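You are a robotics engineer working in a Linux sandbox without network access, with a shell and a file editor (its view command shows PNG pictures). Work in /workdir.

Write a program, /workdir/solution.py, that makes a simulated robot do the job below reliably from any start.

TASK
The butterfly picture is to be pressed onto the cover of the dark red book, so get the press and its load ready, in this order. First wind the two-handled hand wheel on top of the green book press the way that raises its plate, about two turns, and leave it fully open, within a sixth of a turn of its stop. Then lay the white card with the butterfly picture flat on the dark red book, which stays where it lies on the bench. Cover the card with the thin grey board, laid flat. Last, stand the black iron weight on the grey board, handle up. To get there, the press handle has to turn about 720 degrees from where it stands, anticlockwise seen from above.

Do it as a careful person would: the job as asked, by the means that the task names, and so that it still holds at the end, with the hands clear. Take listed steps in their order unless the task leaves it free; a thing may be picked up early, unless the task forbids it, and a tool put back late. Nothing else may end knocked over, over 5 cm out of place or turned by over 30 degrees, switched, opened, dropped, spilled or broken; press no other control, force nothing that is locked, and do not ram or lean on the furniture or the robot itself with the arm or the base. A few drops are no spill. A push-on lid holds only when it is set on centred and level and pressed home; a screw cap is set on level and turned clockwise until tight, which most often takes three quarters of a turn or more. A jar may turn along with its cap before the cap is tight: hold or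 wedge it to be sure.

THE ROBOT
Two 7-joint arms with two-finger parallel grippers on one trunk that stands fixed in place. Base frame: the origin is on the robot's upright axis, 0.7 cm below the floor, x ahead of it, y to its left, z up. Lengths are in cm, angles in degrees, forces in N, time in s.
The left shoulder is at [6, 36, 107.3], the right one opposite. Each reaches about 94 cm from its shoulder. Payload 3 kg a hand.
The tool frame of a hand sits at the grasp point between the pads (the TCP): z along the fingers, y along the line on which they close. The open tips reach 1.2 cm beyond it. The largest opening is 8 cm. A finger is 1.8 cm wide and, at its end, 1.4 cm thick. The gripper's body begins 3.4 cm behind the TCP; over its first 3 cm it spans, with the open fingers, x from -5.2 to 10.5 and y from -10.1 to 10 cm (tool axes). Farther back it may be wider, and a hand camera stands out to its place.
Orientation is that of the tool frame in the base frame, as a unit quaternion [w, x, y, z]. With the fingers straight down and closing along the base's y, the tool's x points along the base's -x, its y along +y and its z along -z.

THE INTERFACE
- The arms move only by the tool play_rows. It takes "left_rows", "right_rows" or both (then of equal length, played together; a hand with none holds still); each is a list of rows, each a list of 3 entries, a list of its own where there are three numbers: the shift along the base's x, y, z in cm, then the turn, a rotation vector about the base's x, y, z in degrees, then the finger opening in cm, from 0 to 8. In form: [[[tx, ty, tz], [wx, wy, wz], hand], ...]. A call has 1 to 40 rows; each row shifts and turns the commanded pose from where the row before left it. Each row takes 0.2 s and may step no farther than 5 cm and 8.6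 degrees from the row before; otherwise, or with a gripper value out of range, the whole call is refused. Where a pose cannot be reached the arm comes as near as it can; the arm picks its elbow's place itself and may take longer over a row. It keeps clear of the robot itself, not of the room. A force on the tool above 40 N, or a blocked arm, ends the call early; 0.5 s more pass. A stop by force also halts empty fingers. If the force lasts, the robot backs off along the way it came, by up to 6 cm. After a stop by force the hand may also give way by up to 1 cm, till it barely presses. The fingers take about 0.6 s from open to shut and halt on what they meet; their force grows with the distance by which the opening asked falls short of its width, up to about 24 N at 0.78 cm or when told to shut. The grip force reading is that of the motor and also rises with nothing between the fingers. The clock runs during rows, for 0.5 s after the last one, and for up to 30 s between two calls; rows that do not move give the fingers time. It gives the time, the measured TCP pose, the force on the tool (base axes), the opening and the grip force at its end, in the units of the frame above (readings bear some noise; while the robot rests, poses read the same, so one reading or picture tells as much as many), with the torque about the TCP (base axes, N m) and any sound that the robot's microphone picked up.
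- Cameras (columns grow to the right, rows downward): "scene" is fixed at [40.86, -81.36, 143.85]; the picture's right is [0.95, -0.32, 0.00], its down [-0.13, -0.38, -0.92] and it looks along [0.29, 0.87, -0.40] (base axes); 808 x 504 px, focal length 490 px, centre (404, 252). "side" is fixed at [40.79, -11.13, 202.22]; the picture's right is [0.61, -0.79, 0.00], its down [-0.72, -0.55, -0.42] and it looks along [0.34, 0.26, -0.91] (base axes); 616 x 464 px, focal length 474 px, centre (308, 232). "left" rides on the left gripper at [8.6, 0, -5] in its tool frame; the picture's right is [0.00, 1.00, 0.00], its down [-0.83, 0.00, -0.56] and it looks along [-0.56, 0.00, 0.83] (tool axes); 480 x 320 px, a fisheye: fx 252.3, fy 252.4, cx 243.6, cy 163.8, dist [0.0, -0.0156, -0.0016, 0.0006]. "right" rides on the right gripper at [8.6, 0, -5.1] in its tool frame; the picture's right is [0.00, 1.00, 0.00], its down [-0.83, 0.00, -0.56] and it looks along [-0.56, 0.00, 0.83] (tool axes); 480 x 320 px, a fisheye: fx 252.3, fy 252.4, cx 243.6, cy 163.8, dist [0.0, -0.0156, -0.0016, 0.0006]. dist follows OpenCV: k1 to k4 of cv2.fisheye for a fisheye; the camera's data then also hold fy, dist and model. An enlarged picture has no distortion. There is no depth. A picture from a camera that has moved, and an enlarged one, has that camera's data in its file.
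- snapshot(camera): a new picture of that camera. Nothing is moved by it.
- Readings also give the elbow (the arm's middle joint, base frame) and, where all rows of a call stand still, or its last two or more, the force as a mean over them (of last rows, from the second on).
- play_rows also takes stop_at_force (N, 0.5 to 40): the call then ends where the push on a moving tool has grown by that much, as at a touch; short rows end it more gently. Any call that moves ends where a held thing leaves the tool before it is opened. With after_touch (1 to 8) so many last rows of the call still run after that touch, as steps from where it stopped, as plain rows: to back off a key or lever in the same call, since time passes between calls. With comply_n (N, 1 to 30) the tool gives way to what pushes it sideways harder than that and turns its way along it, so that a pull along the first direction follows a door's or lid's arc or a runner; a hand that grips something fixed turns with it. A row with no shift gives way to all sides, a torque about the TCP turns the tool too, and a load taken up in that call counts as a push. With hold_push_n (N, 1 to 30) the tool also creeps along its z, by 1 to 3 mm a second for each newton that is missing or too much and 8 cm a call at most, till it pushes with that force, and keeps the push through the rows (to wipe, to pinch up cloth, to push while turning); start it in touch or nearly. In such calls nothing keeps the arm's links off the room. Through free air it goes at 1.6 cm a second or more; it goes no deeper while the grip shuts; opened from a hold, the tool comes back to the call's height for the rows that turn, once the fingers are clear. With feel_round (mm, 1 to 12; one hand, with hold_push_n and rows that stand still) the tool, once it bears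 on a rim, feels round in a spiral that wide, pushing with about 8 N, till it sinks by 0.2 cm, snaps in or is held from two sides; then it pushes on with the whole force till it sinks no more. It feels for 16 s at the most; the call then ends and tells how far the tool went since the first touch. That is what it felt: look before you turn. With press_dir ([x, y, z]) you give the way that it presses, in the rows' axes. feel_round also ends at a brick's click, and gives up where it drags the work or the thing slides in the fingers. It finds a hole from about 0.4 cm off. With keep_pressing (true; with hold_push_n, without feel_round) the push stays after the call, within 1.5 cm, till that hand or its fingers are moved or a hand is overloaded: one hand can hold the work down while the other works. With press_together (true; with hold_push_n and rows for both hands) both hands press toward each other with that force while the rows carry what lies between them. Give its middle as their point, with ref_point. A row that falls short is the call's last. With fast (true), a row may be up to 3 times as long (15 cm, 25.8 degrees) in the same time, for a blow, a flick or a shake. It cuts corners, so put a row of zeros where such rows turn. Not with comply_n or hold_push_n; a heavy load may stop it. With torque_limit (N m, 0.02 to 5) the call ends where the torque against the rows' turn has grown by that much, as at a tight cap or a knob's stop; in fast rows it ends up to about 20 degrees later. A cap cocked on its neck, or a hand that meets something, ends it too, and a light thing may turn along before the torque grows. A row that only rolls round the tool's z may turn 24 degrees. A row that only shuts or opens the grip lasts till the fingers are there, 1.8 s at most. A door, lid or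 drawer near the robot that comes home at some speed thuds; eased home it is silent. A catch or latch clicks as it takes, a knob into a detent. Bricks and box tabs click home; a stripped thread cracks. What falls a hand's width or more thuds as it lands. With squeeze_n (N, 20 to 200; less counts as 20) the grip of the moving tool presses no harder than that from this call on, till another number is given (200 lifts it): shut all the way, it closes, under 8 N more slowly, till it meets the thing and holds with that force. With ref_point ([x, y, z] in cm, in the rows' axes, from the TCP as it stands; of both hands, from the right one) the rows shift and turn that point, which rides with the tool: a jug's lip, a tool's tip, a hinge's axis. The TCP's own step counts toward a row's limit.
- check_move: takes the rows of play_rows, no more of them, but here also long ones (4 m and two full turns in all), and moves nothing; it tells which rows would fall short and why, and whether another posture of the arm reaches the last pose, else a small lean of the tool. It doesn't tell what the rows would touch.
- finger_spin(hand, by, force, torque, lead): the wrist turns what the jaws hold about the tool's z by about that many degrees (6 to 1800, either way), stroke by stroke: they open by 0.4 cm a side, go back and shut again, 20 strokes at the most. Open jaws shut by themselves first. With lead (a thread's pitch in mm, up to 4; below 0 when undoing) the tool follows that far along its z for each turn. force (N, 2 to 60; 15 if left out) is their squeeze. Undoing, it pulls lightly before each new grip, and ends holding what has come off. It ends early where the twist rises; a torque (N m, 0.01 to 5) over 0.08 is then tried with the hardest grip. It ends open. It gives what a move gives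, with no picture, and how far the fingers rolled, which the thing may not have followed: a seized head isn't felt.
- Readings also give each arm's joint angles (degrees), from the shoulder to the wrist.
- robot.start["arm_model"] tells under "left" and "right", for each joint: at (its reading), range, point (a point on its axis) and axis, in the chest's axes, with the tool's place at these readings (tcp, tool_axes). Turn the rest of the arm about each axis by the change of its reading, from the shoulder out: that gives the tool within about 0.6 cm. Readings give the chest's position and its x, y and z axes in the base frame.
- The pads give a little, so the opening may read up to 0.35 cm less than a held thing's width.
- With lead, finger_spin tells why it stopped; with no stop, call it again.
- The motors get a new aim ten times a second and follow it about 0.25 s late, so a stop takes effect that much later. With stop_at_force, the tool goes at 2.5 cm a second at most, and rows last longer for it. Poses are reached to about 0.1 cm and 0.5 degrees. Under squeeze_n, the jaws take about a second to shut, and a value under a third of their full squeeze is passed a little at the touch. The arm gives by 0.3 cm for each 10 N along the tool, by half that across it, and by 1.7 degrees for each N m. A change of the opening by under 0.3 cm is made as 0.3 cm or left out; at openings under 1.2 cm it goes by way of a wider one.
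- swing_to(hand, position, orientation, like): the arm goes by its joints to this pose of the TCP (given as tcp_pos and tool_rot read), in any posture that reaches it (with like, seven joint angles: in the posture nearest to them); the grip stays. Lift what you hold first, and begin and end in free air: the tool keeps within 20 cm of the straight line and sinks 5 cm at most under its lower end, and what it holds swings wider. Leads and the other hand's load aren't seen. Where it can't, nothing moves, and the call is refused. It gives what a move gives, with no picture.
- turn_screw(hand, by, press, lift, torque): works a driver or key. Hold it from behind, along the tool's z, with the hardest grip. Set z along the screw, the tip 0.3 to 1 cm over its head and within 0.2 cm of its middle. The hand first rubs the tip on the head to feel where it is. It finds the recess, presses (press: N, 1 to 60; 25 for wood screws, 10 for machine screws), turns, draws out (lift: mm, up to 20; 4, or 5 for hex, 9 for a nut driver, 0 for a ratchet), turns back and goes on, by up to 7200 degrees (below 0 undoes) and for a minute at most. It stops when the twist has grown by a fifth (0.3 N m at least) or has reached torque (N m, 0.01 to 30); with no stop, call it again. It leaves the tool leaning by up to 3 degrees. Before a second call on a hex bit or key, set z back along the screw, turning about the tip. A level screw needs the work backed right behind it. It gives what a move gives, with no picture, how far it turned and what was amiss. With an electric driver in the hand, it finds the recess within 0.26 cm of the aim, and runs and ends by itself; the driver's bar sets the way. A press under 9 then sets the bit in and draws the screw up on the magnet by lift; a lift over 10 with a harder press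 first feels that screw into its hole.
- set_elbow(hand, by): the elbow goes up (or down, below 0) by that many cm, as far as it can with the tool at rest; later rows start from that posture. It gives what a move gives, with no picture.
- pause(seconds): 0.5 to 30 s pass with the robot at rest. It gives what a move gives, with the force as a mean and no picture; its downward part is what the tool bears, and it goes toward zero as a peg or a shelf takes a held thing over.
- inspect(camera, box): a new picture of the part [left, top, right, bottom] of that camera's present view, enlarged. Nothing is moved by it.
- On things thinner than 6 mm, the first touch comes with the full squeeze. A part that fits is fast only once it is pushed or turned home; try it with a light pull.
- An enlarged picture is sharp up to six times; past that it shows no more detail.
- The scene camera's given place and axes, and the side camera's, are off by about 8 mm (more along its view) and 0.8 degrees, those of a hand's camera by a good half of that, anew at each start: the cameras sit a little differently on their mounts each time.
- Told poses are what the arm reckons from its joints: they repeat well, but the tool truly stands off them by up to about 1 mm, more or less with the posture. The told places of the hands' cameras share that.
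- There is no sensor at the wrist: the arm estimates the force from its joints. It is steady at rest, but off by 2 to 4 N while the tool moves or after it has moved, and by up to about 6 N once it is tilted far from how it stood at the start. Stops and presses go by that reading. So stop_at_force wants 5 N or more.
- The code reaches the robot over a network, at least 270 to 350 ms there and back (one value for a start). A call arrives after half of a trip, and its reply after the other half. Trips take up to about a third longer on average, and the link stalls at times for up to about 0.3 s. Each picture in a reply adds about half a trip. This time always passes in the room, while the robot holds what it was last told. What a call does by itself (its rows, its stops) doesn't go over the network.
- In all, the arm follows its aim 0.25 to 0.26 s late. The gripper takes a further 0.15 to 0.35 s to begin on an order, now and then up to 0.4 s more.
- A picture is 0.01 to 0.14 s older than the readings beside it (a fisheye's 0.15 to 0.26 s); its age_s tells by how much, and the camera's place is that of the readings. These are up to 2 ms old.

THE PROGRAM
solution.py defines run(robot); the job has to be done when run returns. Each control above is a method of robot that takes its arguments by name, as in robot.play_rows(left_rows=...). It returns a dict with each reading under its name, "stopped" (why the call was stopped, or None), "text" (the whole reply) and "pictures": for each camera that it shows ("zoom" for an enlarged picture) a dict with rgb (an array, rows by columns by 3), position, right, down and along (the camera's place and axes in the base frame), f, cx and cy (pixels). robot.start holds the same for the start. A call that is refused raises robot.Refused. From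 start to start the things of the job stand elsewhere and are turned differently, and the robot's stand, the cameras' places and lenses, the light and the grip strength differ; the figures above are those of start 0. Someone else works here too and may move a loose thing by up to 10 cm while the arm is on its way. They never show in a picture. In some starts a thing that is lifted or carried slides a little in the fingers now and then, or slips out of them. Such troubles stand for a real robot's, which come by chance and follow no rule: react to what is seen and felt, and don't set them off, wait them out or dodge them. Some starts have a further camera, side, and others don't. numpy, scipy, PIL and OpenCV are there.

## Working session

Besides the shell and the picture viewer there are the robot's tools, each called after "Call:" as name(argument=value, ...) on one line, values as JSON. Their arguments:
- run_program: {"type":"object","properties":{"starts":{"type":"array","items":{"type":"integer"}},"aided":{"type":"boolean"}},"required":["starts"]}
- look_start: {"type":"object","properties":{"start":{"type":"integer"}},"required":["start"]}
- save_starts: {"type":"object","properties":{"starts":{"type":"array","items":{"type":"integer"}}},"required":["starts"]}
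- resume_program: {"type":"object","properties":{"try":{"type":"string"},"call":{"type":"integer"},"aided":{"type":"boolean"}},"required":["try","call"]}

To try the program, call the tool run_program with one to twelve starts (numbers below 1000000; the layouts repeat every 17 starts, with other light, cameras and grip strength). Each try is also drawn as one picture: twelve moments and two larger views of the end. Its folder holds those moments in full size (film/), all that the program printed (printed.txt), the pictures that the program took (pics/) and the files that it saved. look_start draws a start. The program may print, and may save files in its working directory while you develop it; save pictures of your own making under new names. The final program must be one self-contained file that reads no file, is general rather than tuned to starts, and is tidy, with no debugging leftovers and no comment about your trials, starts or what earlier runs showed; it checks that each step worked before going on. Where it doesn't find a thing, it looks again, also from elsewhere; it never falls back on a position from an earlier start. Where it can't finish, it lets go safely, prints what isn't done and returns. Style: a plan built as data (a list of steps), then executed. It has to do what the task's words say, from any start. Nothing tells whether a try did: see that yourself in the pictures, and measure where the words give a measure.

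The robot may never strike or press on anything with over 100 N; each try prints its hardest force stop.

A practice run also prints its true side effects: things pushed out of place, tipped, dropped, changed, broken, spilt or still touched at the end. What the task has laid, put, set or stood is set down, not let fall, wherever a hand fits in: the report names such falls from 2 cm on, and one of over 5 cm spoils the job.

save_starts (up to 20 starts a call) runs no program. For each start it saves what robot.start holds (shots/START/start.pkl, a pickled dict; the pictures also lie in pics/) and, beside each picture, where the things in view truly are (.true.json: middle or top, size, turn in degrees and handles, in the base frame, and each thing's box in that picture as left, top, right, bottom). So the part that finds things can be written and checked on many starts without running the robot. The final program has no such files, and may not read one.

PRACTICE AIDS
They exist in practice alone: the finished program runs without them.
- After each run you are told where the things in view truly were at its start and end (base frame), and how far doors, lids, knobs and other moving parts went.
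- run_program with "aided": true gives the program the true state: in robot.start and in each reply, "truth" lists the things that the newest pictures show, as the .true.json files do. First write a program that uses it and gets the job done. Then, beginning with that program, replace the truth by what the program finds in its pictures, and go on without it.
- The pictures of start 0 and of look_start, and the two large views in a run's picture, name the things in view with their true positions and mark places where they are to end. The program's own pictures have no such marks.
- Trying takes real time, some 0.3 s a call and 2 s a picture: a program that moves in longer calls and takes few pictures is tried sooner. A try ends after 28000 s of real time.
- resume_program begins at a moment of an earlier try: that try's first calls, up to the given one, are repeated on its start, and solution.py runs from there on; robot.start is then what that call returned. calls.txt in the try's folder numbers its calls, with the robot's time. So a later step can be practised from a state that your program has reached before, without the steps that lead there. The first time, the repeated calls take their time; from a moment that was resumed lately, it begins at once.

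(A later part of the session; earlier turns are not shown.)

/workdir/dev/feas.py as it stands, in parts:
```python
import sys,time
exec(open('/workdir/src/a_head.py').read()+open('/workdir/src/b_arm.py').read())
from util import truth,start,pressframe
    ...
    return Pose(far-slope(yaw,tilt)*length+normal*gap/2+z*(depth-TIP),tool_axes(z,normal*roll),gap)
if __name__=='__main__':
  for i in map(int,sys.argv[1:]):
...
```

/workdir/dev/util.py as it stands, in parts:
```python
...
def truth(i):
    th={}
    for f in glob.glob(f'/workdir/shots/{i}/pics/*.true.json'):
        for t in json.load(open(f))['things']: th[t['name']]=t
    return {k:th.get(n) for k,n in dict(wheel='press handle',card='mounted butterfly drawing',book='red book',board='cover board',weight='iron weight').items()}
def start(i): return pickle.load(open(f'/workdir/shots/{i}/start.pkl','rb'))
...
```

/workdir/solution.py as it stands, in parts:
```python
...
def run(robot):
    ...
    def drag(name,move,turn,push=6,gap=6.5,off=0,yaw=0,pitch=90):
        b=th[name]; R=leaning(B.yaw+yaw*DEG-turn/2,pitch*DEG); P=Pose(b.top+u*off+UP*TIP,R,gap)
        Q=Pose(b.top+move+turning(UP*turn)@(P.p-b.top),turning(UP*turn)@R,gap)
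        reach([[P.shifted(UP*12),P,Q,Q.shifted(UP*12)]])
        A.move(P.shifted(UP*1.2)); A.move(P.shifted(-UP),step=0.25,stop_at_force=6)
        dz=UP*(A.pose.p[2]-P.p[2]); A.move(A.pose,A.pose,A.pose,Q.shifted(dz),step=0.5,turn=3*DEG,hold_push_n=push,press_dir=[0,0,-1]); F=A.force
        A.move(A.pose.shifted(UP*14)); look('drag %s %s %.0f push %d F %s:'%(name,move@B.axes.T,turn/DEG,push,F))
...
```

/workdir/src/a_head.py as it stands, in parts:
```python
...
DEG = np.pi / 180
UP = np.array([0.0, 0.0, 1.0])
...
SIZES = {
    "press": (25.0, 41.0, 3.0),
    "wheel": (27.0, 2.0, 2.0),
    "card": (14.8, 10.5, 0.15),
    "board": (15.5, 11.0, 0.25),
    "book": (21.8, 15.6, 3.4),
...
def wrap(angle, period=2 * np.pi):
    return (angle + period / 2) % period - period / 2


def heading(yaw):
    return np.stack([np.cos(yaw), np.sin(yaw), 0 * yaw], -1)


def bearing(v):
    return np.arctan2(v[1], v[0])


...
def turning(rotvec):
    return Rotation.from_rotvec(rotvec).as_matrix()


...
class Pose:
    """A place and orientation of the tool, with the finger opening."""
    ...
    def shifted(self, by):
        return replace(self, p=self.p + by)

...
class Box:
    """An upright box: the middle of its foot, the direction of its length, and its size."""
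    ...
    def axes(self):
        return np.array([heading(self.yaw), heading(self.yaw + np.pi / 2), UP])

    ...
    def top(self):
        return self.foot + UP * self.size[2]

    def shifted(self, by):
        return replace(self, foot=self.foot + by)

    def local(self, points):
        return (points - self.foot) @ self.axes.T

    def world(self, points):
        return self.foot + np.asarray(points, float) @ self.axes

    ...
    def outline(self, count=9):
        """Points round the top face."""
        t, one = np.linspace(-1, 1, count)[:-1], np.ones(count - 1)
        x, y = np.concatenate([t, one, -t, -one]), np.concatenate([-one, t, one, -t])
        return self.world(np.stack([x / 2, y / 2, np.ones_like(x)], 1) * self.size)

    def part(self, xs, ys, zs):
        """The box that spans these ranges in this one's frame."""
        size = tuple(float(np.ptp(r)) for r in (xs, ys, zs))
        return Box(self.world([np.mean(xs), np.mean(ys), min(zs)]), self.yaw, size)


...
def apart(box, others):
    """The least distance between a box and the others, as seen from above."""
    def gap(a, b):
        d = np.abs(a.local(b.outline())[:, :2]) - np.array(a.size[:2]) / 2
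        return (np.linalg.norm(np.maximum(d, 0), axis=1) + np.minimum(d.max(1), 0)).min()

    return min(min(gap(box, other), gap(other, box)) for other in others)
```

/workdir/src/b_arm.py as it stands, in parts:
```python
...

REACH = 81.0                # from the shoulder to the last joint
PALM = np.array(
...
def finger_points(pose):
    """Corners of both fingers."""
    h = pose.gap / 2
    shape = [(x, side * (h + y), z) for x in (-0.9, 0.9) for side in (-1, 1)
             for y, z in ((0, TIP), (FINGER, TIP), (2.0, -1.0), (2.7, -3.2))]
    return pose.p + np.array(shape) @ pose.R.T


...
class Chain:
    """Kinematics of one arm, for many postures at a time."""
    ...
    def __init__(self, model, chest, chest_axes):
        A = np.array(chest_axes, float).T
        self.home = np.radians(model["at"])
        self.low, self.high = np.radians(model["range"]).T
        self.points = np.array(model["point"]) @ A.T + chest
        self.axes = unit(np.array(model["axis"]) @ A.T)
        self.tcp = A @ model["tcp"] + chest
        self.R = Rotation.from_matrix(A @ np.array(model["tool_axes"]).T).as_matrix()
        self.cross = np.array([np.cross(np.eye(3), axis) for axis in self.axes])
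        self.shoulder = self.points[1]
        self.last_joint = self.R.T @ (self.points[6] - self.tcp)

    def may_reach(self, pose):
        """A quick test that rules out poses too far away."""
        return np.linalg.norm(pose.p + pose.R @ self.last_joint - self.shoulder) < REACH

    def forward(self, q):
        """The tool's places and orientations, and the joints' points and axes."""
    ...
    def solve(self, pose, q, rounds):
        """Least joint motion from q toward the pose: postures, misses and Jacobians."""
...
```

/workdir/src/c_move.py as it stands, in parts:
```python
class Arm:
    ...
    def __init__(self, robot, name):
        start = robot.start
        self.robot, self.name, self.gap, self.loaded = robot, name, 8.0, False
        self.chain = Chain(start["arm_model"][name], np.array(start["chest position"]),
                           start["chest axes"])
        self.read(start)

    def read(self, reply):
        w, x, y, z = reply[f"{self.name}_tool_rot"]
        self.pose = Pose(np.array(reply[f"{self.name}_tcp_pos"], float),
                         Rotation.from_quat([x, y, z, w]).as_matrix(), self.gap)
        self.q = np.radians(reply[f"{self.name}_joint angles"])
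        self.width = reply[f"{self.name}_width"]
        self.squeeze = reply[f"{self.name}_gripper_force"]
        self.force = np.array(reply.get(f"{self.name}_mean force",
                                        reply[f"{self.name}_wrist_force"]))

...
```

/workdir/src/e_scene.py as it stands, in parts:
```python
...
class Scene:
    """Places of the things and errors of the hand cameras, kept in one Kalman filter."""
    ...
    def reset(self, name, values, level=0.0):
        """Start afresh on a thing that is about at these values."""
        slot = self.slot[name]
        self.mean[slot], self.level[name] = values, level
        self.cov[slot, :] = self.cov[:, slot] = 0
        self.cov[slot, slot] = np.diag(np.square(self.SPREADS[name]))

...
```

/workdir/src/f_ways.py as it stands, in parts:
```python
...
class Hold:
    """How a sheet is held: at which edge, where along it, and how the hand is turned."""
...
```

```bash
cd /workdir
python - <<'E'
s=open('/workdir/src/b_arm.py').read()
s=s.replace("self.last_joint = self.R.T @ (self.points[6] - self.tcp)","self.wrist_back = (self.tcp - self.points[5]) @ self.R[:, 2]")
s=s.replace("pose.p + pose.R @ self.last_joint - self.shoulder","pose.p - pose.R[:, 2] * self.wrist_back - self.shoulder")
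s=s.replace("# from the shoulder to the last joint","# from the shoulder to the back of the wrist")
open('/workdir/src/b_arm.py','w').write(s)
E
cat > dev/build.py <<'E'
import sys,glob
mode=sys.argv[1] if len(sys.argv)>1 else 'final'
def text(mode):
    s=''.join(open(f).read() for f in sorted(glob.glob('/workdir/src/*.py')))
    if mode in('truth','watch'): s+='\n'+open('/workdir/dev/watch.py').read()
    if mode=='truth': s+='\n'+open('/workdir/dev/truthscene.py').read()
    return s
if __name__=='__main__': open('/workdir/solution.py','w').write(text(mode))
E
cat > dev/watch.py <<'E'
# ---- development wrapper: logs to log.txt and keeps the looks
import pickle as _pk, time as _time
np.set_printoptions(precision=2,suppress=True,linewidth=200)
_NAMES={'press handle':'wheel','mounted butterfly drawing':'card','red book':'book','cover board':'board','iron weight':'weight'}
TRUTH={}; LOOKS=[]; _LOG=[]; CLOCK=[0,0]
def log(*a):
    _LOG.append('[%d t%.0f c%.0f] '%(CLOCK[1],CLOCK[0],_time.process_time())+' '.join(map(str,a)))
    if ECHO: print(_LOG[-1],flush=True)
ECHO=False
class Spy:
    def __init__(s,r):
        s.r=r; s.start=r.start; s.Refused=r.Refused; s.note(r.start)
    def note(s,rep):
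        CLOCK[0]=rep.get('t',0); s.last=rep
        s.fresh={_NAMES[t['name']]:t for t in rep.get('truth') or () if t['name'] in _NAMES}; TRUTH.update(s.fresh)
    def __getattr__(s,n):
        def f(**k):
            rep=getattr(s.r,n)(**k); CLOCK[1]+=1; s.note(rep)
            if rep.get('stopped') and 'as was asked' not in rep['stopped']: log('  STOP',n,rep['stopped'][:150])
            snd=[l for l in rep.get('text','').split('\n') if 'sound' in l.lower() or 'heard' in l.lower()]
            if snd: log('  SOUND',snd)
            return rep
        return f
def _wrap(cls,name,after=None,before=None):
    old=getattr(cls,name)
    def new(self,*a,**k):
        if before: before(self,*a,**k)
        try: r=old(self,*a,**k)
        except Trouble as e:
            if name in('wind','lay','stand','survey','lies_on'): log('TROUBLE',name,e)
            raise
        if after: after(self,r,*a,**k)
        return r
    setattr(cls,name,new)
def _fmt(o):
    if isinstance(o,Hold): return 'Hold(q%d a%.1f s%.0f r%d)'%(o.quarter,o.aside,o.skew/DEG,o.roll)
    if isinstance(o,Box): return _bx(o)
    return '%.2f'%o if isinstance(o,float) else str(o)
def _bx(b): B=JOB[0].scene.bench; return '(%.2f %.2f %.2f %.1f)'%(*B.local(b.foot),wrap(b.yaw-B.yaw,np.pi)/DEG)
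JOB=[None]
def truebox(n):
    t=TRUTH[n]
    if n=='wheel':
        h=np.array(t['handles']); return Box(np.array(t['pivot']),bearing(h[0]-h[1]),SIZES[n])
    return Box(np.array(t['centre'][:2]+[t['foot_top_z'][0]]),t['yaw']*DEG+(np.pi/2 if n in('book','board') else 0),SIZES[n])
def _looked(self,r,arm):
    rep=self.robot.last; out=[]
    if 'pictures' in rep and rep['pictures']:
        LOOKS.append(dict(pic=rep['pictures'][arm.name],name=arm.name,pose=(arm.pose.p,arm.pose.R,arm.width),truth=dict(TRUTH),fresh=list(self.robot.fresh),call=CLOCK[1]))
    for n in sorted(self.seen):
        if n=='press': continue
        b=self.scene.box(n); s=n+_bx(b)
        if n in self.robot.fresh and not getattr(self.scene,'cheat',0):
            t=truebox(n); s+='e[%.2f %.2f %.2f %.1f]'%(*(b.foot-t.foot),wrap(b.yaw-t.yaw,np.pi)/DEG)
        if n=='wheel' and n in TRUTH: s+='now %s turned %.0f'%(TRUTH[n]['now'],self.turned/DEG)
        out.append(s)
    log(' look',arm.name,*out,*['MISSED '+n for n in self.robot.fresh if n not in self.seen and 0])
_wrap(Worker,'look',_looked)
_wrap(Worker,'choose',lambda s,c,o,b,*a,**k:log(' choose',getattr(b,'func',b).__qualname__.split('.')[1],c and ('%.2f'%c.score,c.arm.name,'swing %.0f'%(np.abs(c.posture-c.arm.q).max()/DEG) if c.swing else '',' '.join(map(_fmt,c.option)))))
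for _n in('wind','lay','stand','survey','lies_on'): _wrap(Job,_n)
_wrap(Job,'slide',before=lambda s,n,p:log('slide',n,_bx(s.scene.box(n)),'->',*map(_bx,p())))
_wrap(Job,'transfer',before=lambda s,n,*a:log('transfer',n))
_wrap(Job,'stand',before=lambda s,*a:log('stand'))
_wrap(Job,'carry',after=lambda s,r,arm,n,p:log(' carried',n,arm.width,arm.squeeze,arm.force,'to',_bx(s.landing)))
_wrap(Scene,'touched',before=lambda s,n,h:log(' touched',n,'%.2f'%(h-s.box(n).top[2])))
_wrap(Arm,'swing',after=lambda s,r,q:np.abs(q-s.q).max()>6*DEG and log('  swing err %.0f'%(np.abs(q-s.q).max()/DEG)))
_F=[]
_wrap(Scene,'turn_wheel',before=lambda s,g:_F.append('%.0f:%s'%(g/DEG,np.round(JOB[0].active.force@Box(0,s.box('wheel').yaw+g,0).axes.T).astype(int))))
_wrap(Job,'stroke',after=lambda s,r,arm,*a:(log('stroke turned %.0f effort %.0f w %.2f'%(s.turned/DEG,s.effort,arm.width),s.stops,*_F),_F.clear()))
_wrap(Job,'__init__',before=lambda s,r:JOB.__setitem__(0,s))
_run=run
def run(robot):
    try: _run(Spy(robot))
    finally:
        log('end'); open('log.txt','w').write('\n'.join(_LOG)+'\n'); _pk.dump(LOOKS,open('looks.pkl','wb'))
E
cat > dev/truthscene.py <<'E'
class View:
    def __init__(s,*a): pass
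def _observe(self,view):
    self.cheat=1; fresh=JOB[0].robot.fresh
    if 'wheel' not in TRUTH or 'book' not in TRUTH: return set()
    w=truebox('wheel'); z=truebox('book').foot[2]
    if 'press' not in self.level:
        self.reset('press',[*w.foot[:2],w.yaw-np.pi/2]); self.mean[self.slot['height']]=z; self.cov[self.slot['height'],self.slot['height']]=1e-4
        self.reset('wheel',[w.foot[2]-z,w.yaw]); P=self.box('press')
        self.clutter=[P.part((15,24),(-54.5,-45.5),(0,10)),P.part((-22,8),(-80.5,-59.3),(0,0.05))]
    for n in fresh:
        t=truebox(n)
        if n=='wheel': self.mean[self.slot[n]][1]+=wrap(t.yaw-self.box(n).yaw,np.pi); continue
        yaw=self.box(n).yaw if n in self.level else t.yaw
        lv=t.foot[2]-z; lv=0 if lv<1 else 3.4+dict(card=0,board=.15,weight=.4)[n]
        self.reset(n,[*t.foot[:2],yaw+wrap(t.yaw-yaw,np.pi)],lv)
    return set(fresh)
Scene.observe=_observe
E
cat > dev/fake.py <<'E'
"""kinematic stand-in for the robot: python fake.py [jitter] starts..."""
import sys,os,time
from build import text
exec(text('truth'))
from util import truth,start,pressframe
class Fake:
    class Refused(Exception): pass
    def __init__(s,i,seed):
        S=start(i); s.T=truth(i); s.t=0; TRUTH.clear(); TRUTH.update(s.T)
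        s.b={n:truebox(n) for n in s.T}; s.z=s.b['book'].foot[2]; s.now=720*DEG; s.held=None
        s.P=Box(np.append(s.b['wheel'].foot[:2],s.z),s.b['wheel'].yaw-np.pi/2,(25,41,3)); s.rng=np.random.default_rng(seed)
        for n in (('card','board','weight') if seed else ()):
            for _ in range(100):
                c=replace(s.b[n].shifted(heading(s.rng.uniform(0,6.3))*s.rng.uniform(3,10)),yaw=s.b[n].yaw+s.rng.normal()*0.3)
                if apart(c,[s.P,s.P.part((15,24),(-54.5,-45.5),(0,10)),s.P.part((-22,8),(-80.5,-59.3),(0,0.05))]+[s.b[m] for m in LOOSE if m!=n])>0.5 and s.P.local(c.outline())[:,0].min()>-25.5 and s.P.local(c.foot)[0]<14: s.b[n]=c; break
        s.ch={n:Chain(S['arm_model'][n],np.array(S['chest position']),S['chest axes']) for n in('left','right')}
        s.q={n:np.radians(S[n+'_joint angles']) for n in s.ch}; s.w={n:8. for n in s.ch}
        s.start=dict(S); s.start.update(s.reply()); s.worst=99
    def pose(s,n): p,R,_,_=s.ch[n].forward(s.q[n][None]); return Pose(p[0],R[0],s.w[n])
    def reply(s,stopped=None,look=False):
        r=dict(t=s.t,stopped=stopped,text='',pictures={'left':None,'right':None})
        for n in s.ch:
            P=s.pose(n); x,y,z,w=Rotation.from_matrix(P.R).as_quat()
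            r.update({n+'_tcp_pos':P.p,n+'_tool_rot':[w,x,y,z],n+'_joint angles':np.degrees(s.q[n]),n+'_width':s.w[n],n+'_gripper_force':25,n+'_wrist_force':[0,0,0]})
        inv={v:k for k,v in _NAMES.items()}; w=s.b['wheel']
        if look: r['truth']=[dict(name=inv['wheel'],pivot=list(w.foot),handles=[w.world([13.5,0,0]),w.world([-13.5,0,0])],now=round(s.now/DEG))]+[dict(name=inv[n],centre=list(b.foot),foot_top_z=[b.foot[2]],yaw=b.yaw/DEG-(90 if n in('book','board') else 0)) for n,b in s.b.items() if n!='wheel']
        return r
    def snapshot(s,camera): return s.reply(look=True)
    def pause(s,seconds): return s.reply()
    def swing_to(s,hand,position,orientation,like): s.q[hand]=np.radians(like); s.t+=3; return s.reply()
    def under(s,p,but=None):
        c=[(b.top[2],n) for n,b in s.b.items() if n in('book','card','board') and n!=but and np.all(np.abs(b.local(p)[:2])<np.array(b.size[:2])/2)]
        return max(c) if c else (s.z if s.P.local(p)[0]>-25 else 0,None)
    def play_rows(s,left_rows=None,right_rows=None,**k):
        n='left' if left_rows else 'right'; P=s.pose(n)
        for d,w,g in left_rows or right_rows:
            assert np.linalg.norm(d)<=5 and np.linalg.norm(w)<=8.6
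            Q=Pose(P.p+d,turning(np.radians(w))@P.R,g); s.t+=max(0.2,np.linalg.norm(d)/2.5*('stop_at_force' in k))
            q,miss,_=s.ch[n].solve(Q,s.q[n][None],8); s.q[n]=q[0]; dy=np.radians(w[2])
            if miss[0]>0.3: log('  MISS %.1f'%miss[0])
            if 'hold_push_n' in k:
                m=s.under(P.p)[1]
                if m: b=s.b[m]; s.b[m]=replace(b,foot=b.foot+0.93*np.array([d[0],d[1],0])+(turning(UP*dy)-np.eye(3))@((b.foot-finger_points(P)[[0,4,8,12]].mean(0)*0-P.p)*[1,1,0])*(P.R[2,2]<-0.99),yaw=b.yaw+0.9*dy)
            if s.held and g>s.w[n]+0.1:
                if s.held!='wheel': b=s.b[s.held]; b.foot[2]=s.under(b.foot,s.held)[0]
                s.held=None
            if s.held=='wheel':
                b=s.b['wheel']; a=wrap(bearing(Q.p-b.foot)-bearing(P.p-b.foot))
                if a>s.now: s.q[n]=s.ch[n].solve(P,s.q[n][None],8)[0][0]; return s.reply('touch, as was asked')
                s.now-=a; b.yaw+=a; b.foot[2]+=a/2/np.pi
            elif s.held:
                b=s.b[s.held]; s.b[s.held]=b=replace(b,foot=Q.p+turning(UP*dy)@(b.foot-P.p),yaw=b.yaw+dy)
                if 'stop_at_force' in k and b.foot[2]<s.under(b.foot,s.held)[0]: return s.reply('touch, as was asked')
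            elif g==0 and s.w[n]>0:
                s.w[n]=0
                if Q.p[2]>s.z+25: s.held,s.w[n]='wheel',2.4
                elif np.linalg.norm(Q.p-s.b['weight'].foot-7*UP)<1: s.held,s.w[n]='weight',1.
                else: s.held=min(('card','board'),key=lambda m:np.linalg.norm(s.b[m].foot-Q.p)+99*(s.b[m].foot[2]>s.z+1)); s.w[n]=.15
            else:
                s.w[n]=g; f=finger_points(Q); lo=f[f[:,2].argmin()]
                if 'stop_at_force' in k and lo[2]<s.under(lo)[0]: return s.reply('touch, as was asked')
            P=Q
        s.t+=0.8; return s.reply()
if __name__=='__main__':
    os.makedirs('/tmp/f',exist_ok=True); os.chdir('/tmp/f'); seed=int(sys.argv[1]); ECHO=len(sys.argv)==3
    import io,contextlib
    for i in map(int,sys.argv[2:]):
        _LOG.clear(); CLOCK[1]=0; t=time.time(); f=Fake(i,seed and seed*100+i); o=io.StringIO()
        with contextlib.redirect_stdout(sys.stdout if ECHO else o): run(f)
        os.rename('log.txt','log_%d_%d.txt'%(seed,i))
        print(i,'cpu %.0f t %.0f calls %d'%(time.time()-t,f.t,CLOCK[1]),'slides',sum('] slide' in l for l in _LOG),'swings',sum('swing' in l for l in _LOG),'miss',sum('MISS' in l for l in _LOG),'min score',min(float(l.split("('")[1].split("'")[0]) for l in _LOG if "('" in l),sorted({l for l in o.getvalue().split('\n') if l and not l.startswith('Done')}),flush=True)
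E
cd dev; export OMP_NUM_THREADS=1; timeout 500 python fake.py 0 0 2>&1 | cut -c1-210 | grep -v ' look ' | tail -60
```

```text
lay the card on the book: the left hand has met something
[175 t389 c7]  choose look_at ('1.00', 'left', '', '-0.00 1.57 1')
[177 t393 c7]  choose transfer_way ('1.00', 'left', '', 'None Hold(q3 a0.0 s0 r1) 4.71')
[177 t393 c7] transfer card
[181 t402 c7] TROUBLE lay the left hand has met something
lay the card on the book: the left hand has met something
[186 t413 c7]  choose look_at ('1.00', 'left', '', '-0.00 1.57 1')
[188 t418 c8]  choose transfer_way ('1.00', 'left', '', 'None Hold(q3 a0.0 s0 r1) 4.71')
[188 t418 c8] transfer card
[192 t427 c8] TROUBLE lay the left hand has met something
lay the card on the book: the left hand has met something
[197 t438 c8]  choose look_at ('1.00', 'left', '', '-0.00 1.57 1')
[199 t442 c8]  choose transfer_way ('1.00', 'left', '', 'None Hold(q3 a0.0 s0 r1) 4.71')
[199 t442 c8] transfer card
[203 t452 c8] TROUBLE lay the left hand has met something
lay the card on the book: the left hand has met something
[208 t462 c8]  choose look_at ('1.00', 'left', '', '-0.00 1.57 1')
[210 t467 c8]  choose transfer_way ('1.00', 'left', '', 'None Hold(q3 a0.0 s0 r1) 4.71')
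[210 t467 c8] transfer card
[214 t476 c9] TROUBLE lay the left hand has met something
lay the card on the book: the left hand has met something
[219 t487 c9]  choose look_at ('1.00', 'left', '', '-0.00 1.57 1')
[221 t492 c9]  choose transfer_way ('1.00', 'left', '', 'None Hold(q3 a0.0 s0 r1) 4.71')
[221 t492 c9] transfer card
[225 t501 c9] TROUBLE lay the left hand has met something
lay the card on the book: the left hand has met something
[230 t512 c9]  choose look_at ('1.00', 'left', '', '-0.00 1.57 1')
[232 t516 c9]  choose transfer_way ('1.00', 'left', '', 'None Hold(q3 a0.0 s0 r1) 4.71')
[232 t516 c9] transfer card
[236 t526 c9] TROUBLE lay the left hand has met something
lay the card on the book: the left hand has met something
[241 t536 c9]  choose look_at ('1.00', 'left', '', '-0.00 1.57 1')
[243 t541 c10]  choose transfer_way ('1.00', 'left', '', 'None Hold(q3 a0.0 s0 r1) 4.71')
[243 t541 c10] transfer card
[247 t550 c10] TROUBLE lay the left hand has met something
lay the card on the book: the left hand has met something
[252 t561 c10]  choose look_at ('1.00', 'left', '', '-0.00 1.57 1')
[254 t565 c10]  choose transfer_way ('1.00', 'left', '', 'None Hold(q3 a0.0 s0 r1) 4.71')
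[254 t565 c10] transfer card
[258 t575 c10] TROUBLE lay the left hand has met something
lay the card on the book: the left hand has met something
[263 t586 c10]  choose look_at ('1.00', 'left', '', '-0.00 1.57 1')
[265 t590 c10]  choose transfer_way ('1.00', 'left', '', 'None Hold(q3 a0.0 s0 r1) 4.71')
[265 t590 c10] transfer card
[269 t600 c10] TROUBLE lay the left hand has met something
lay the card on the book: the left hand has met something
[274 t610 c11]  choose look_at ('1.00', 'left', '', '-0.00 1.57 1')
[276 t615 c11]  choose transfer_way ('1.00', 'left', '', 'None Hold(q3 a0.0 s0 r1) 4.71')
[276 t615 c11] transfer card
[280 t624 c11] TROUBLE lay the left hand has met something
lay the card on the book: the left hand has met something
[285 t635 c11]  choose look_at ('1.00', 'left', '', '-0.00 1.57 1')
[287 t639 c11]  choose transfer_way ('1.00', 'left', '', 'None Hold(q3 a0.0 s0 r1) 4.71')
[287 t639 c11] transfer card
[291 t649 c11] TROUBLE lay the left hand has met something
lay the card on the book: the left hand has met something
[296 t660 c11]  choose look_at ('1.00', 'left', '', '-0.00 1.57 1')
Not done: lay the card on the book; cover the card with the board; stand the weight on the board; take the hands clear
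[299 t667 c11] end
0 cpu 11 t 667 calls 299 slides 1 swings 0 miss 0 min score 0.92 []
```

```bash
cd /workdir/dev; export OMP_NUM_THREADS=1
sed -i "s/if 'stop_at_force' in k and lo\[2\]<s.under(lo)\[0\]/if 'stop_at_force' in k and abs(Q.R[2,1])<0.3 and lo[2]<s.under(lo)[0]/" fake.py
timeout 500 python fake.py 0 0 2>&1 | cut -c1-170 | grep -v -e ' look ' -e look_at | tail -50;  (timeout 560 python fake.py 0 1 2 3 4 5 6 7 8 > /tmp/o1 2>&1 & timeout 560 python fake.py 0 9 10 11 12 13 14 15 16 > /tmp/o2 2>&1; wait); cut -c1-250 /tmp/o1 /tmp/o2
```

```text
Done: find the press and its load
[16 t26 c1]  choose wind ('1.00', 'left', '', '-0.00 0.79')
[27 t57 c1] stroke turned 180 effort 12 w 2.40 [] 30:[0 0 0] 30:[0 0 0] 30:[0 0 0] 30:[0 0 0] 30:[0 0 0] 30:[0 0 0]
[30 t62 c1]  choose wind ('1.00', 'left', '', '-0.00 0.79')
[41 t92 c1] stroke turned 360 effort 12 w 2.40 [] 30:[0 0 0] 30:[0 0 0] 30:[0 0 0] 30:[0 0 0] 30:[0 0 0] 30:[0 0 0]
[44 t97 c1]  choose wind ('1.00', 'left', '', '-0.00 0.79')
[55 t127 c1] stroke turned 540 effort 12 w 2.40 [] 30:[0 0 0] 30:[0 0 0] 30:[0 0 0] 30:[0 0 0] 30:[0 0 0] 30:[0 0 0]
[58 t132 c1]  choose wind ('1.00', 'left', '', '-0.00 0.79')
[72 t165 c1] stroke turned 720 effort 12 w 2.40 [np.float64(12.566005746591216)] 30:[0 0 0] 30:[0 0 0] 30:[0 0 0] 30:[0 0 0] 30:[0 0 0] 15:[0 0 0] 12:[0 0 0] 3:[0 0 0] -0
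Done: wind the press fully open
[77 t173 c3]  choose transfer_way ('1.00', 'left', '', '(1.90 -7.37 0.00 -89.8) Hold(q3 a0.0 s0 r1) 4.71')
[77 t173 c3] slide card (6.03 -7.37 0.00 -89.8) -> (1.90 -7.37 0.00 -89.8)
[77 t173 c3]  choose slide ('0.92', 'left', '', '1.00 -0.00 1.36 1 6.50')
[81 t178 c3]  touched card -0.30
[85 t185 c3]  choose transfer_way ('0.93', 'left', '', 'None Hold(q3 a0.0 s0 r1) 4.71')
[85 t185 c3] transfer card
[91 t206 c3]  carried card 0.15 25 [0 0 0] to (14.10 -28.34 3.40 -89.8)
[95 t214 c3] slide card (13.79 -28.35 3.40 -89.8) -> (17.10 -28.33 3.40 -89.8)
[95 t214 c3]  choose slide ('0.95', 'right', '', '0.00 -0.00 1.57 1 6.50')
[101 t228 c4]  touched card -0.00
Done: lay the card on the book
[105 t234 c6]  choose transfer_way ('0.90', 'left', '', '(1.90 -47.86 0.00 66.2) Hold(q1 a-1.6 s0 r1) 3.14')
[105 t234 c6] slide board (8.88 -47.86 0.00 66.2) -> (1.90 -47.86 0.00 66.2)
[105 t234 c6]  choose slide ('0.97', 'right', '', '1.00 -0.00 1.57 1 6.50')
[109 t241 c6]  touched board -0.00
[113 t249 c7]  choose transfer_way ('0.90', 'left', '', 'None Hold(q1 a-1.6 s0 r1) 3.14')
[113 t249 c7] transfer board
[120 t274 c7]  carried board 0.15 25 [0 0 0] to (13.87 -28.34 3.55 -89.8)
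[124 t282 c7] slide board (13.55 -28.36 3.55 -89.8) -> (16.87 -28.33 3.55 -89.8)
[124 t282 c7]  choose slide ('0.95', 'right', '', '0.00 -0.00 1.57 1 6.50')
[129 t294 c7]  touched board 0.00
Done: cover the card with the board
[133 t301 c7] stand
[133 t301 c7]  choose stand ('0.88', 'right', '', '2.34 1.31 1 0.77')
[139 t316 c7]  carried weight 1.0 25 [0 0 0] to (16.64 -28.33 3.80 -89.8)
Done: stand the weight on the board
Done: take the hands clear
[144 t322 c7] end
0 cpu 7 t 322 calls 144 slides 4 swings 0 miss 0 min score 0.88 []
1 cpu 12 t 340 calls 150 slides 4 swings 3 miss 0 min score 0.41 ['Not done: take the hands clear']
2 cpu 14 t 324 calls 139 slides 3 swings 2 miss 0 min score 0.41 ['Not done: take the hands clear']
3 cpu 12 t 341 calls 152 slides 4 swings 4 miss 0 min score 0.46 ['Not done: take the hands clear']
4 cpu 9 t 338 calls 147 slides 4 swings 0 miss 0 min score 0.9 []
5 cpu 8 t 324 calls 148 slides 4 swings 4 miss 0 min score 0.8 ['Not done: take the hands clear']
6 cpu 8 t 336 calls 147 slides 4 swings 1 miss 0 min score 0.83 []
7 cpu 400 t 241 calls 133 slides 20 swings 3 miss 0 min score 0.01 ['Not done: lay the card on the book; cover the card with the board; stand the weight on the board; take the hands clear', 'lay the card on the book: neither arm can get there']
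8 cpu 19 t 350 calls 158 slides 4 swings 9 miss 0 min score -0.16 []
9 cpu 11 t 320 calls 144 slides 4 swings 1 miss 0 min score 0.56 []
10 cpu 13 t 356 calls 158 slides 5 swings 0 miss 0 min score 0.46 ['Not done: take the hands clear']
11 cpu 9 t 344 calls 151 slides 4 swings 3 miss 0 min score 0.73 []
12 cpu 8 t 330 calls 146 slides 4 swings 0 miss 0 min score 0.8 ['Not done: take the hands clear']
13 cpu 11 t 345 calls 155 slides 5 swings 1 miss 0 min score 0.73 ['Not done: take the hands clear']
14 cpu 350 t 219 calls 126 slides 20 swings 24 miss 0 min score 0.0 ['Not done: lay the card on the book; cover the card with the board; stand the weight on the board; take the hands clear', 'lay the card on the book: neither arm can get there']
15 cpu 18 t 334 calls 149 slides 4 swings 2 miss 0 min score 0.45 ['Not done: take the hands clear']
16 cpu 15 t 327 calls 144 slides 4 swings 1 miss 0 min score 0.64 []
```

```bash
cd /tmp/f; for i in 7 14 8; do grep -v -e ' look ' -e look_at -e stroke -e wind log_0_$i.txt | head -$((i==8?30:9)) | cut -c1-170; done; grep choose log_0_{1,2,3,10,15}.txt | awk -F"'" '$2<0.65' | cut -c1-170
```

```text
[92 t210 c81]  choose transfer_way ('0.45', 'left', '', '(1.90 -15.58 0.00 45.0) Hold(q0 a2.5 s0 r1) 3.14')
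[92 t210 c81] slide card (6.03 -8.58 0.00 89.8) -> (1.90 -15.58 0.00 45.0)
[92 t210 c83]  choose slide None
[92 t210 c83] TROUBLE lay neither arm can get there
[94 t211 c100]  choose transfer_way ('0.45', 'left', '', '(1.90 -15.58 0.00 45.0) Hold(q0 a2.5 s0 r1) 3.14')
[94 t211 c100] slide card (6.03 -8.58 0.00 89.8) -> (1.90 -15.58 0.00 45.0)
[94 t211 c102]  choose slide None
[94 t211 c102] TROUBLE lay neither arm can get there
[96 t212 c120]  choose transfer_way ('0.45', 'left', '', '(1.90 -15.58 0.00 45.0) Hold(q0 a2.5 s0 r1) 3.14')
[85 t188 c68]  choose transfer_way ('0.57', 'left', 'swing 62', '(1.90 -8.29 0.00 45.0) Hold(q0 a2.5 s0 r1) 3.14')
[85 t188 c68] slide card (6.10 -8.29 0.00 -89.6) -> (1.90 -8.29 0.00 45.0)
[85 t188 c70]  choose slide None
[85 t188 c70] TROUBLE lay neither arm can get there
[87 t189 c84]  choose transfer_way ('0.57', 'left', 'swing 62', '(1.90 -8.29 0.00 45.0) Hold(q0 a2.5 s0 r1) 3.14')
[87 t189 c84] slide card (6.10 -8.29 0.00 -89.6) -> (1.90 -8.29 0.00 45.0)
[87 t189 c86]  choose slide None
[87 t189 c86] TROUBLE lay neither arm can get there
[89 t191 c101]  choose transfer_way ('0.57', 'left', 'swing 62', '(1.90 -8.29 0.00 45.0) Hold(q0 a2.5 s0 r1) 3.14')
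[86 t192 c458]  choose transfer_way None
[86 t192 c468]  choose transfer_way ('0.40', 'left', 'swing 77', '(1.90 -24.01 0.00 -89.9) Hold(q3 a0.0 s15 r1) 4.71')
[86 t192 c468] slide card (4.28 -11.01 0.00 -89.9) -> (1.90 -24.01 0.00 -89.9)
[86 t192 c468]  choose slide ('0.97', 'left', '', '1.00 0.91 1.57 1 6.50')
[90 t197 c468]  touched card 0.00
[94 t208 c469]  choose transfer_way ('0.40', 'left', 'swing 74', 'None Hold(q3 a0.0 s15 r1) 4.71')
[94 t208 c469] transfer card
[102 t230 c469]  carried card 0.15 25 [0 0 0] to (18.23 -30.28 3.40 -80.9)
[106 t237 c469] slide card (17.90 -30.33 3.40 -80.9) -> (22.18 -29.65 3.40 -80.9)
[106 t237 c469]  choose slide ('0.74', 'left', 'swing 78', '0.00 1.69 1.57 1 6.50')
[112 t249 c469]  touched card -0.30
[116 t255 c474]  choose transfer_way ('0.52', 'left', 'swing 70', '(1.90 -47.04 0.00 -67.5) Hold(q3 a1.5 s0 r1) 0')
[116 t255 c474] slide board (7.16 -50.04 0.00 -12.9) -> (1.90 -47.04 0.00 -67.5)
[116 t255 c475]  choose slide ('0.96', 'left', '', '1.00 0.56 1.57 1 6.50')
[120 t262 c475]  touched board -0.00
[125 t278 c475]  choose transfer_way ('0.84', 'left', '', 'None Hold(q3 a1.9 s0 r1) 0')
[125 t278 c475] transfer board
[131 t298 c475]  carried board 0.15 25 [0 0 0] to (18.92 -30.17 3.55 -80.9)
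[135 t306 c475] slide board (18.59 -30.23 3.55 -80.9) -> (21.88 -29.69 3.55 -80.9)
[135 t306 c475]  choose slide ('0.75', 'left', 'swing 72', '0.00 1.26 1.36 1 6.50')
[141 t317 c475]  touched board -0.00
[145 t324 c475] stand
[145 t324 c475]  choose stand ('0.78', 'left', 'swing 54', '3.25 1.57 1 -1.31')
[152 t340 c475]  carried weight 1.0 25 [0 0 0] to (21.65 -29.73 3.80 -80.9)
[158 t350 c475] end
log_0_1.txt:[106 t242 c10]  choose transfer_way ('0.41', 'right', 'swing 135', '(1.90 -52.32 0.00 0.0) Hold(q0 a0.0 s30 r1) 0')
log_0_1.txt:[114 t256 c11]  choose transfer_way ('0.51', 'right', 'swing 120', 'None Hold(q0 a-0.0 s30 r1) 0')
log_0_2.txt:[79 t178 c13]  choose transfer_way None
log_0_2.txt:[99 t226 c25]  choose transfer_way ('0.41', 'right', 'swing 242', '(1.90 -47.83 0.00 0.0) Hold(q2 a0.0 s30 r1) 3.14')
log_0_3.txt:[109 t244 c38]  choose transfer_way ('0.46', 'left', 'swing 91', '(1.90 -50.58 0.00 45.0) Hold(q1 a-2.5 s15 r1) 3.14')
log_0_3.txt:[117 t263 c38]  choose transfer_way ('0.54', 'right', 'swing 115', 'None Hold(q2 a2.5 s0 r1) 3.14')
log_0_10.txt:[106 t237 c21]  choose transfer_way ('0.46', 'left', '', '(1.90 -51.09 0.00 45.0) Hold(q3 a-2.5 s15 r1) 0')
log_0_10.txt:[115 t258 c21]  choose transfer_way None
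log_0_10.txt:[115 t258 c23]  choose transfer_way ('0.63', 'left', '', '(1.90 -51.00 0.00 45.0) Hold(q3 a-2.5 s15 r1) 0')
log_0_15.txt:[106 t238 c412]  choose transfer_way ('0.45', 'right', 'swing 166', '(1.90 -47.71 0.00 0.5) Hold(q2 a0.0 s30 r1) 3.14')
log_0_15.txt:[114 t253 c414]  choose transfer_way ('0.50', 'right', 'swing 147', 'None Hold(q2 a0.0 s30 r1) 3.14')
```

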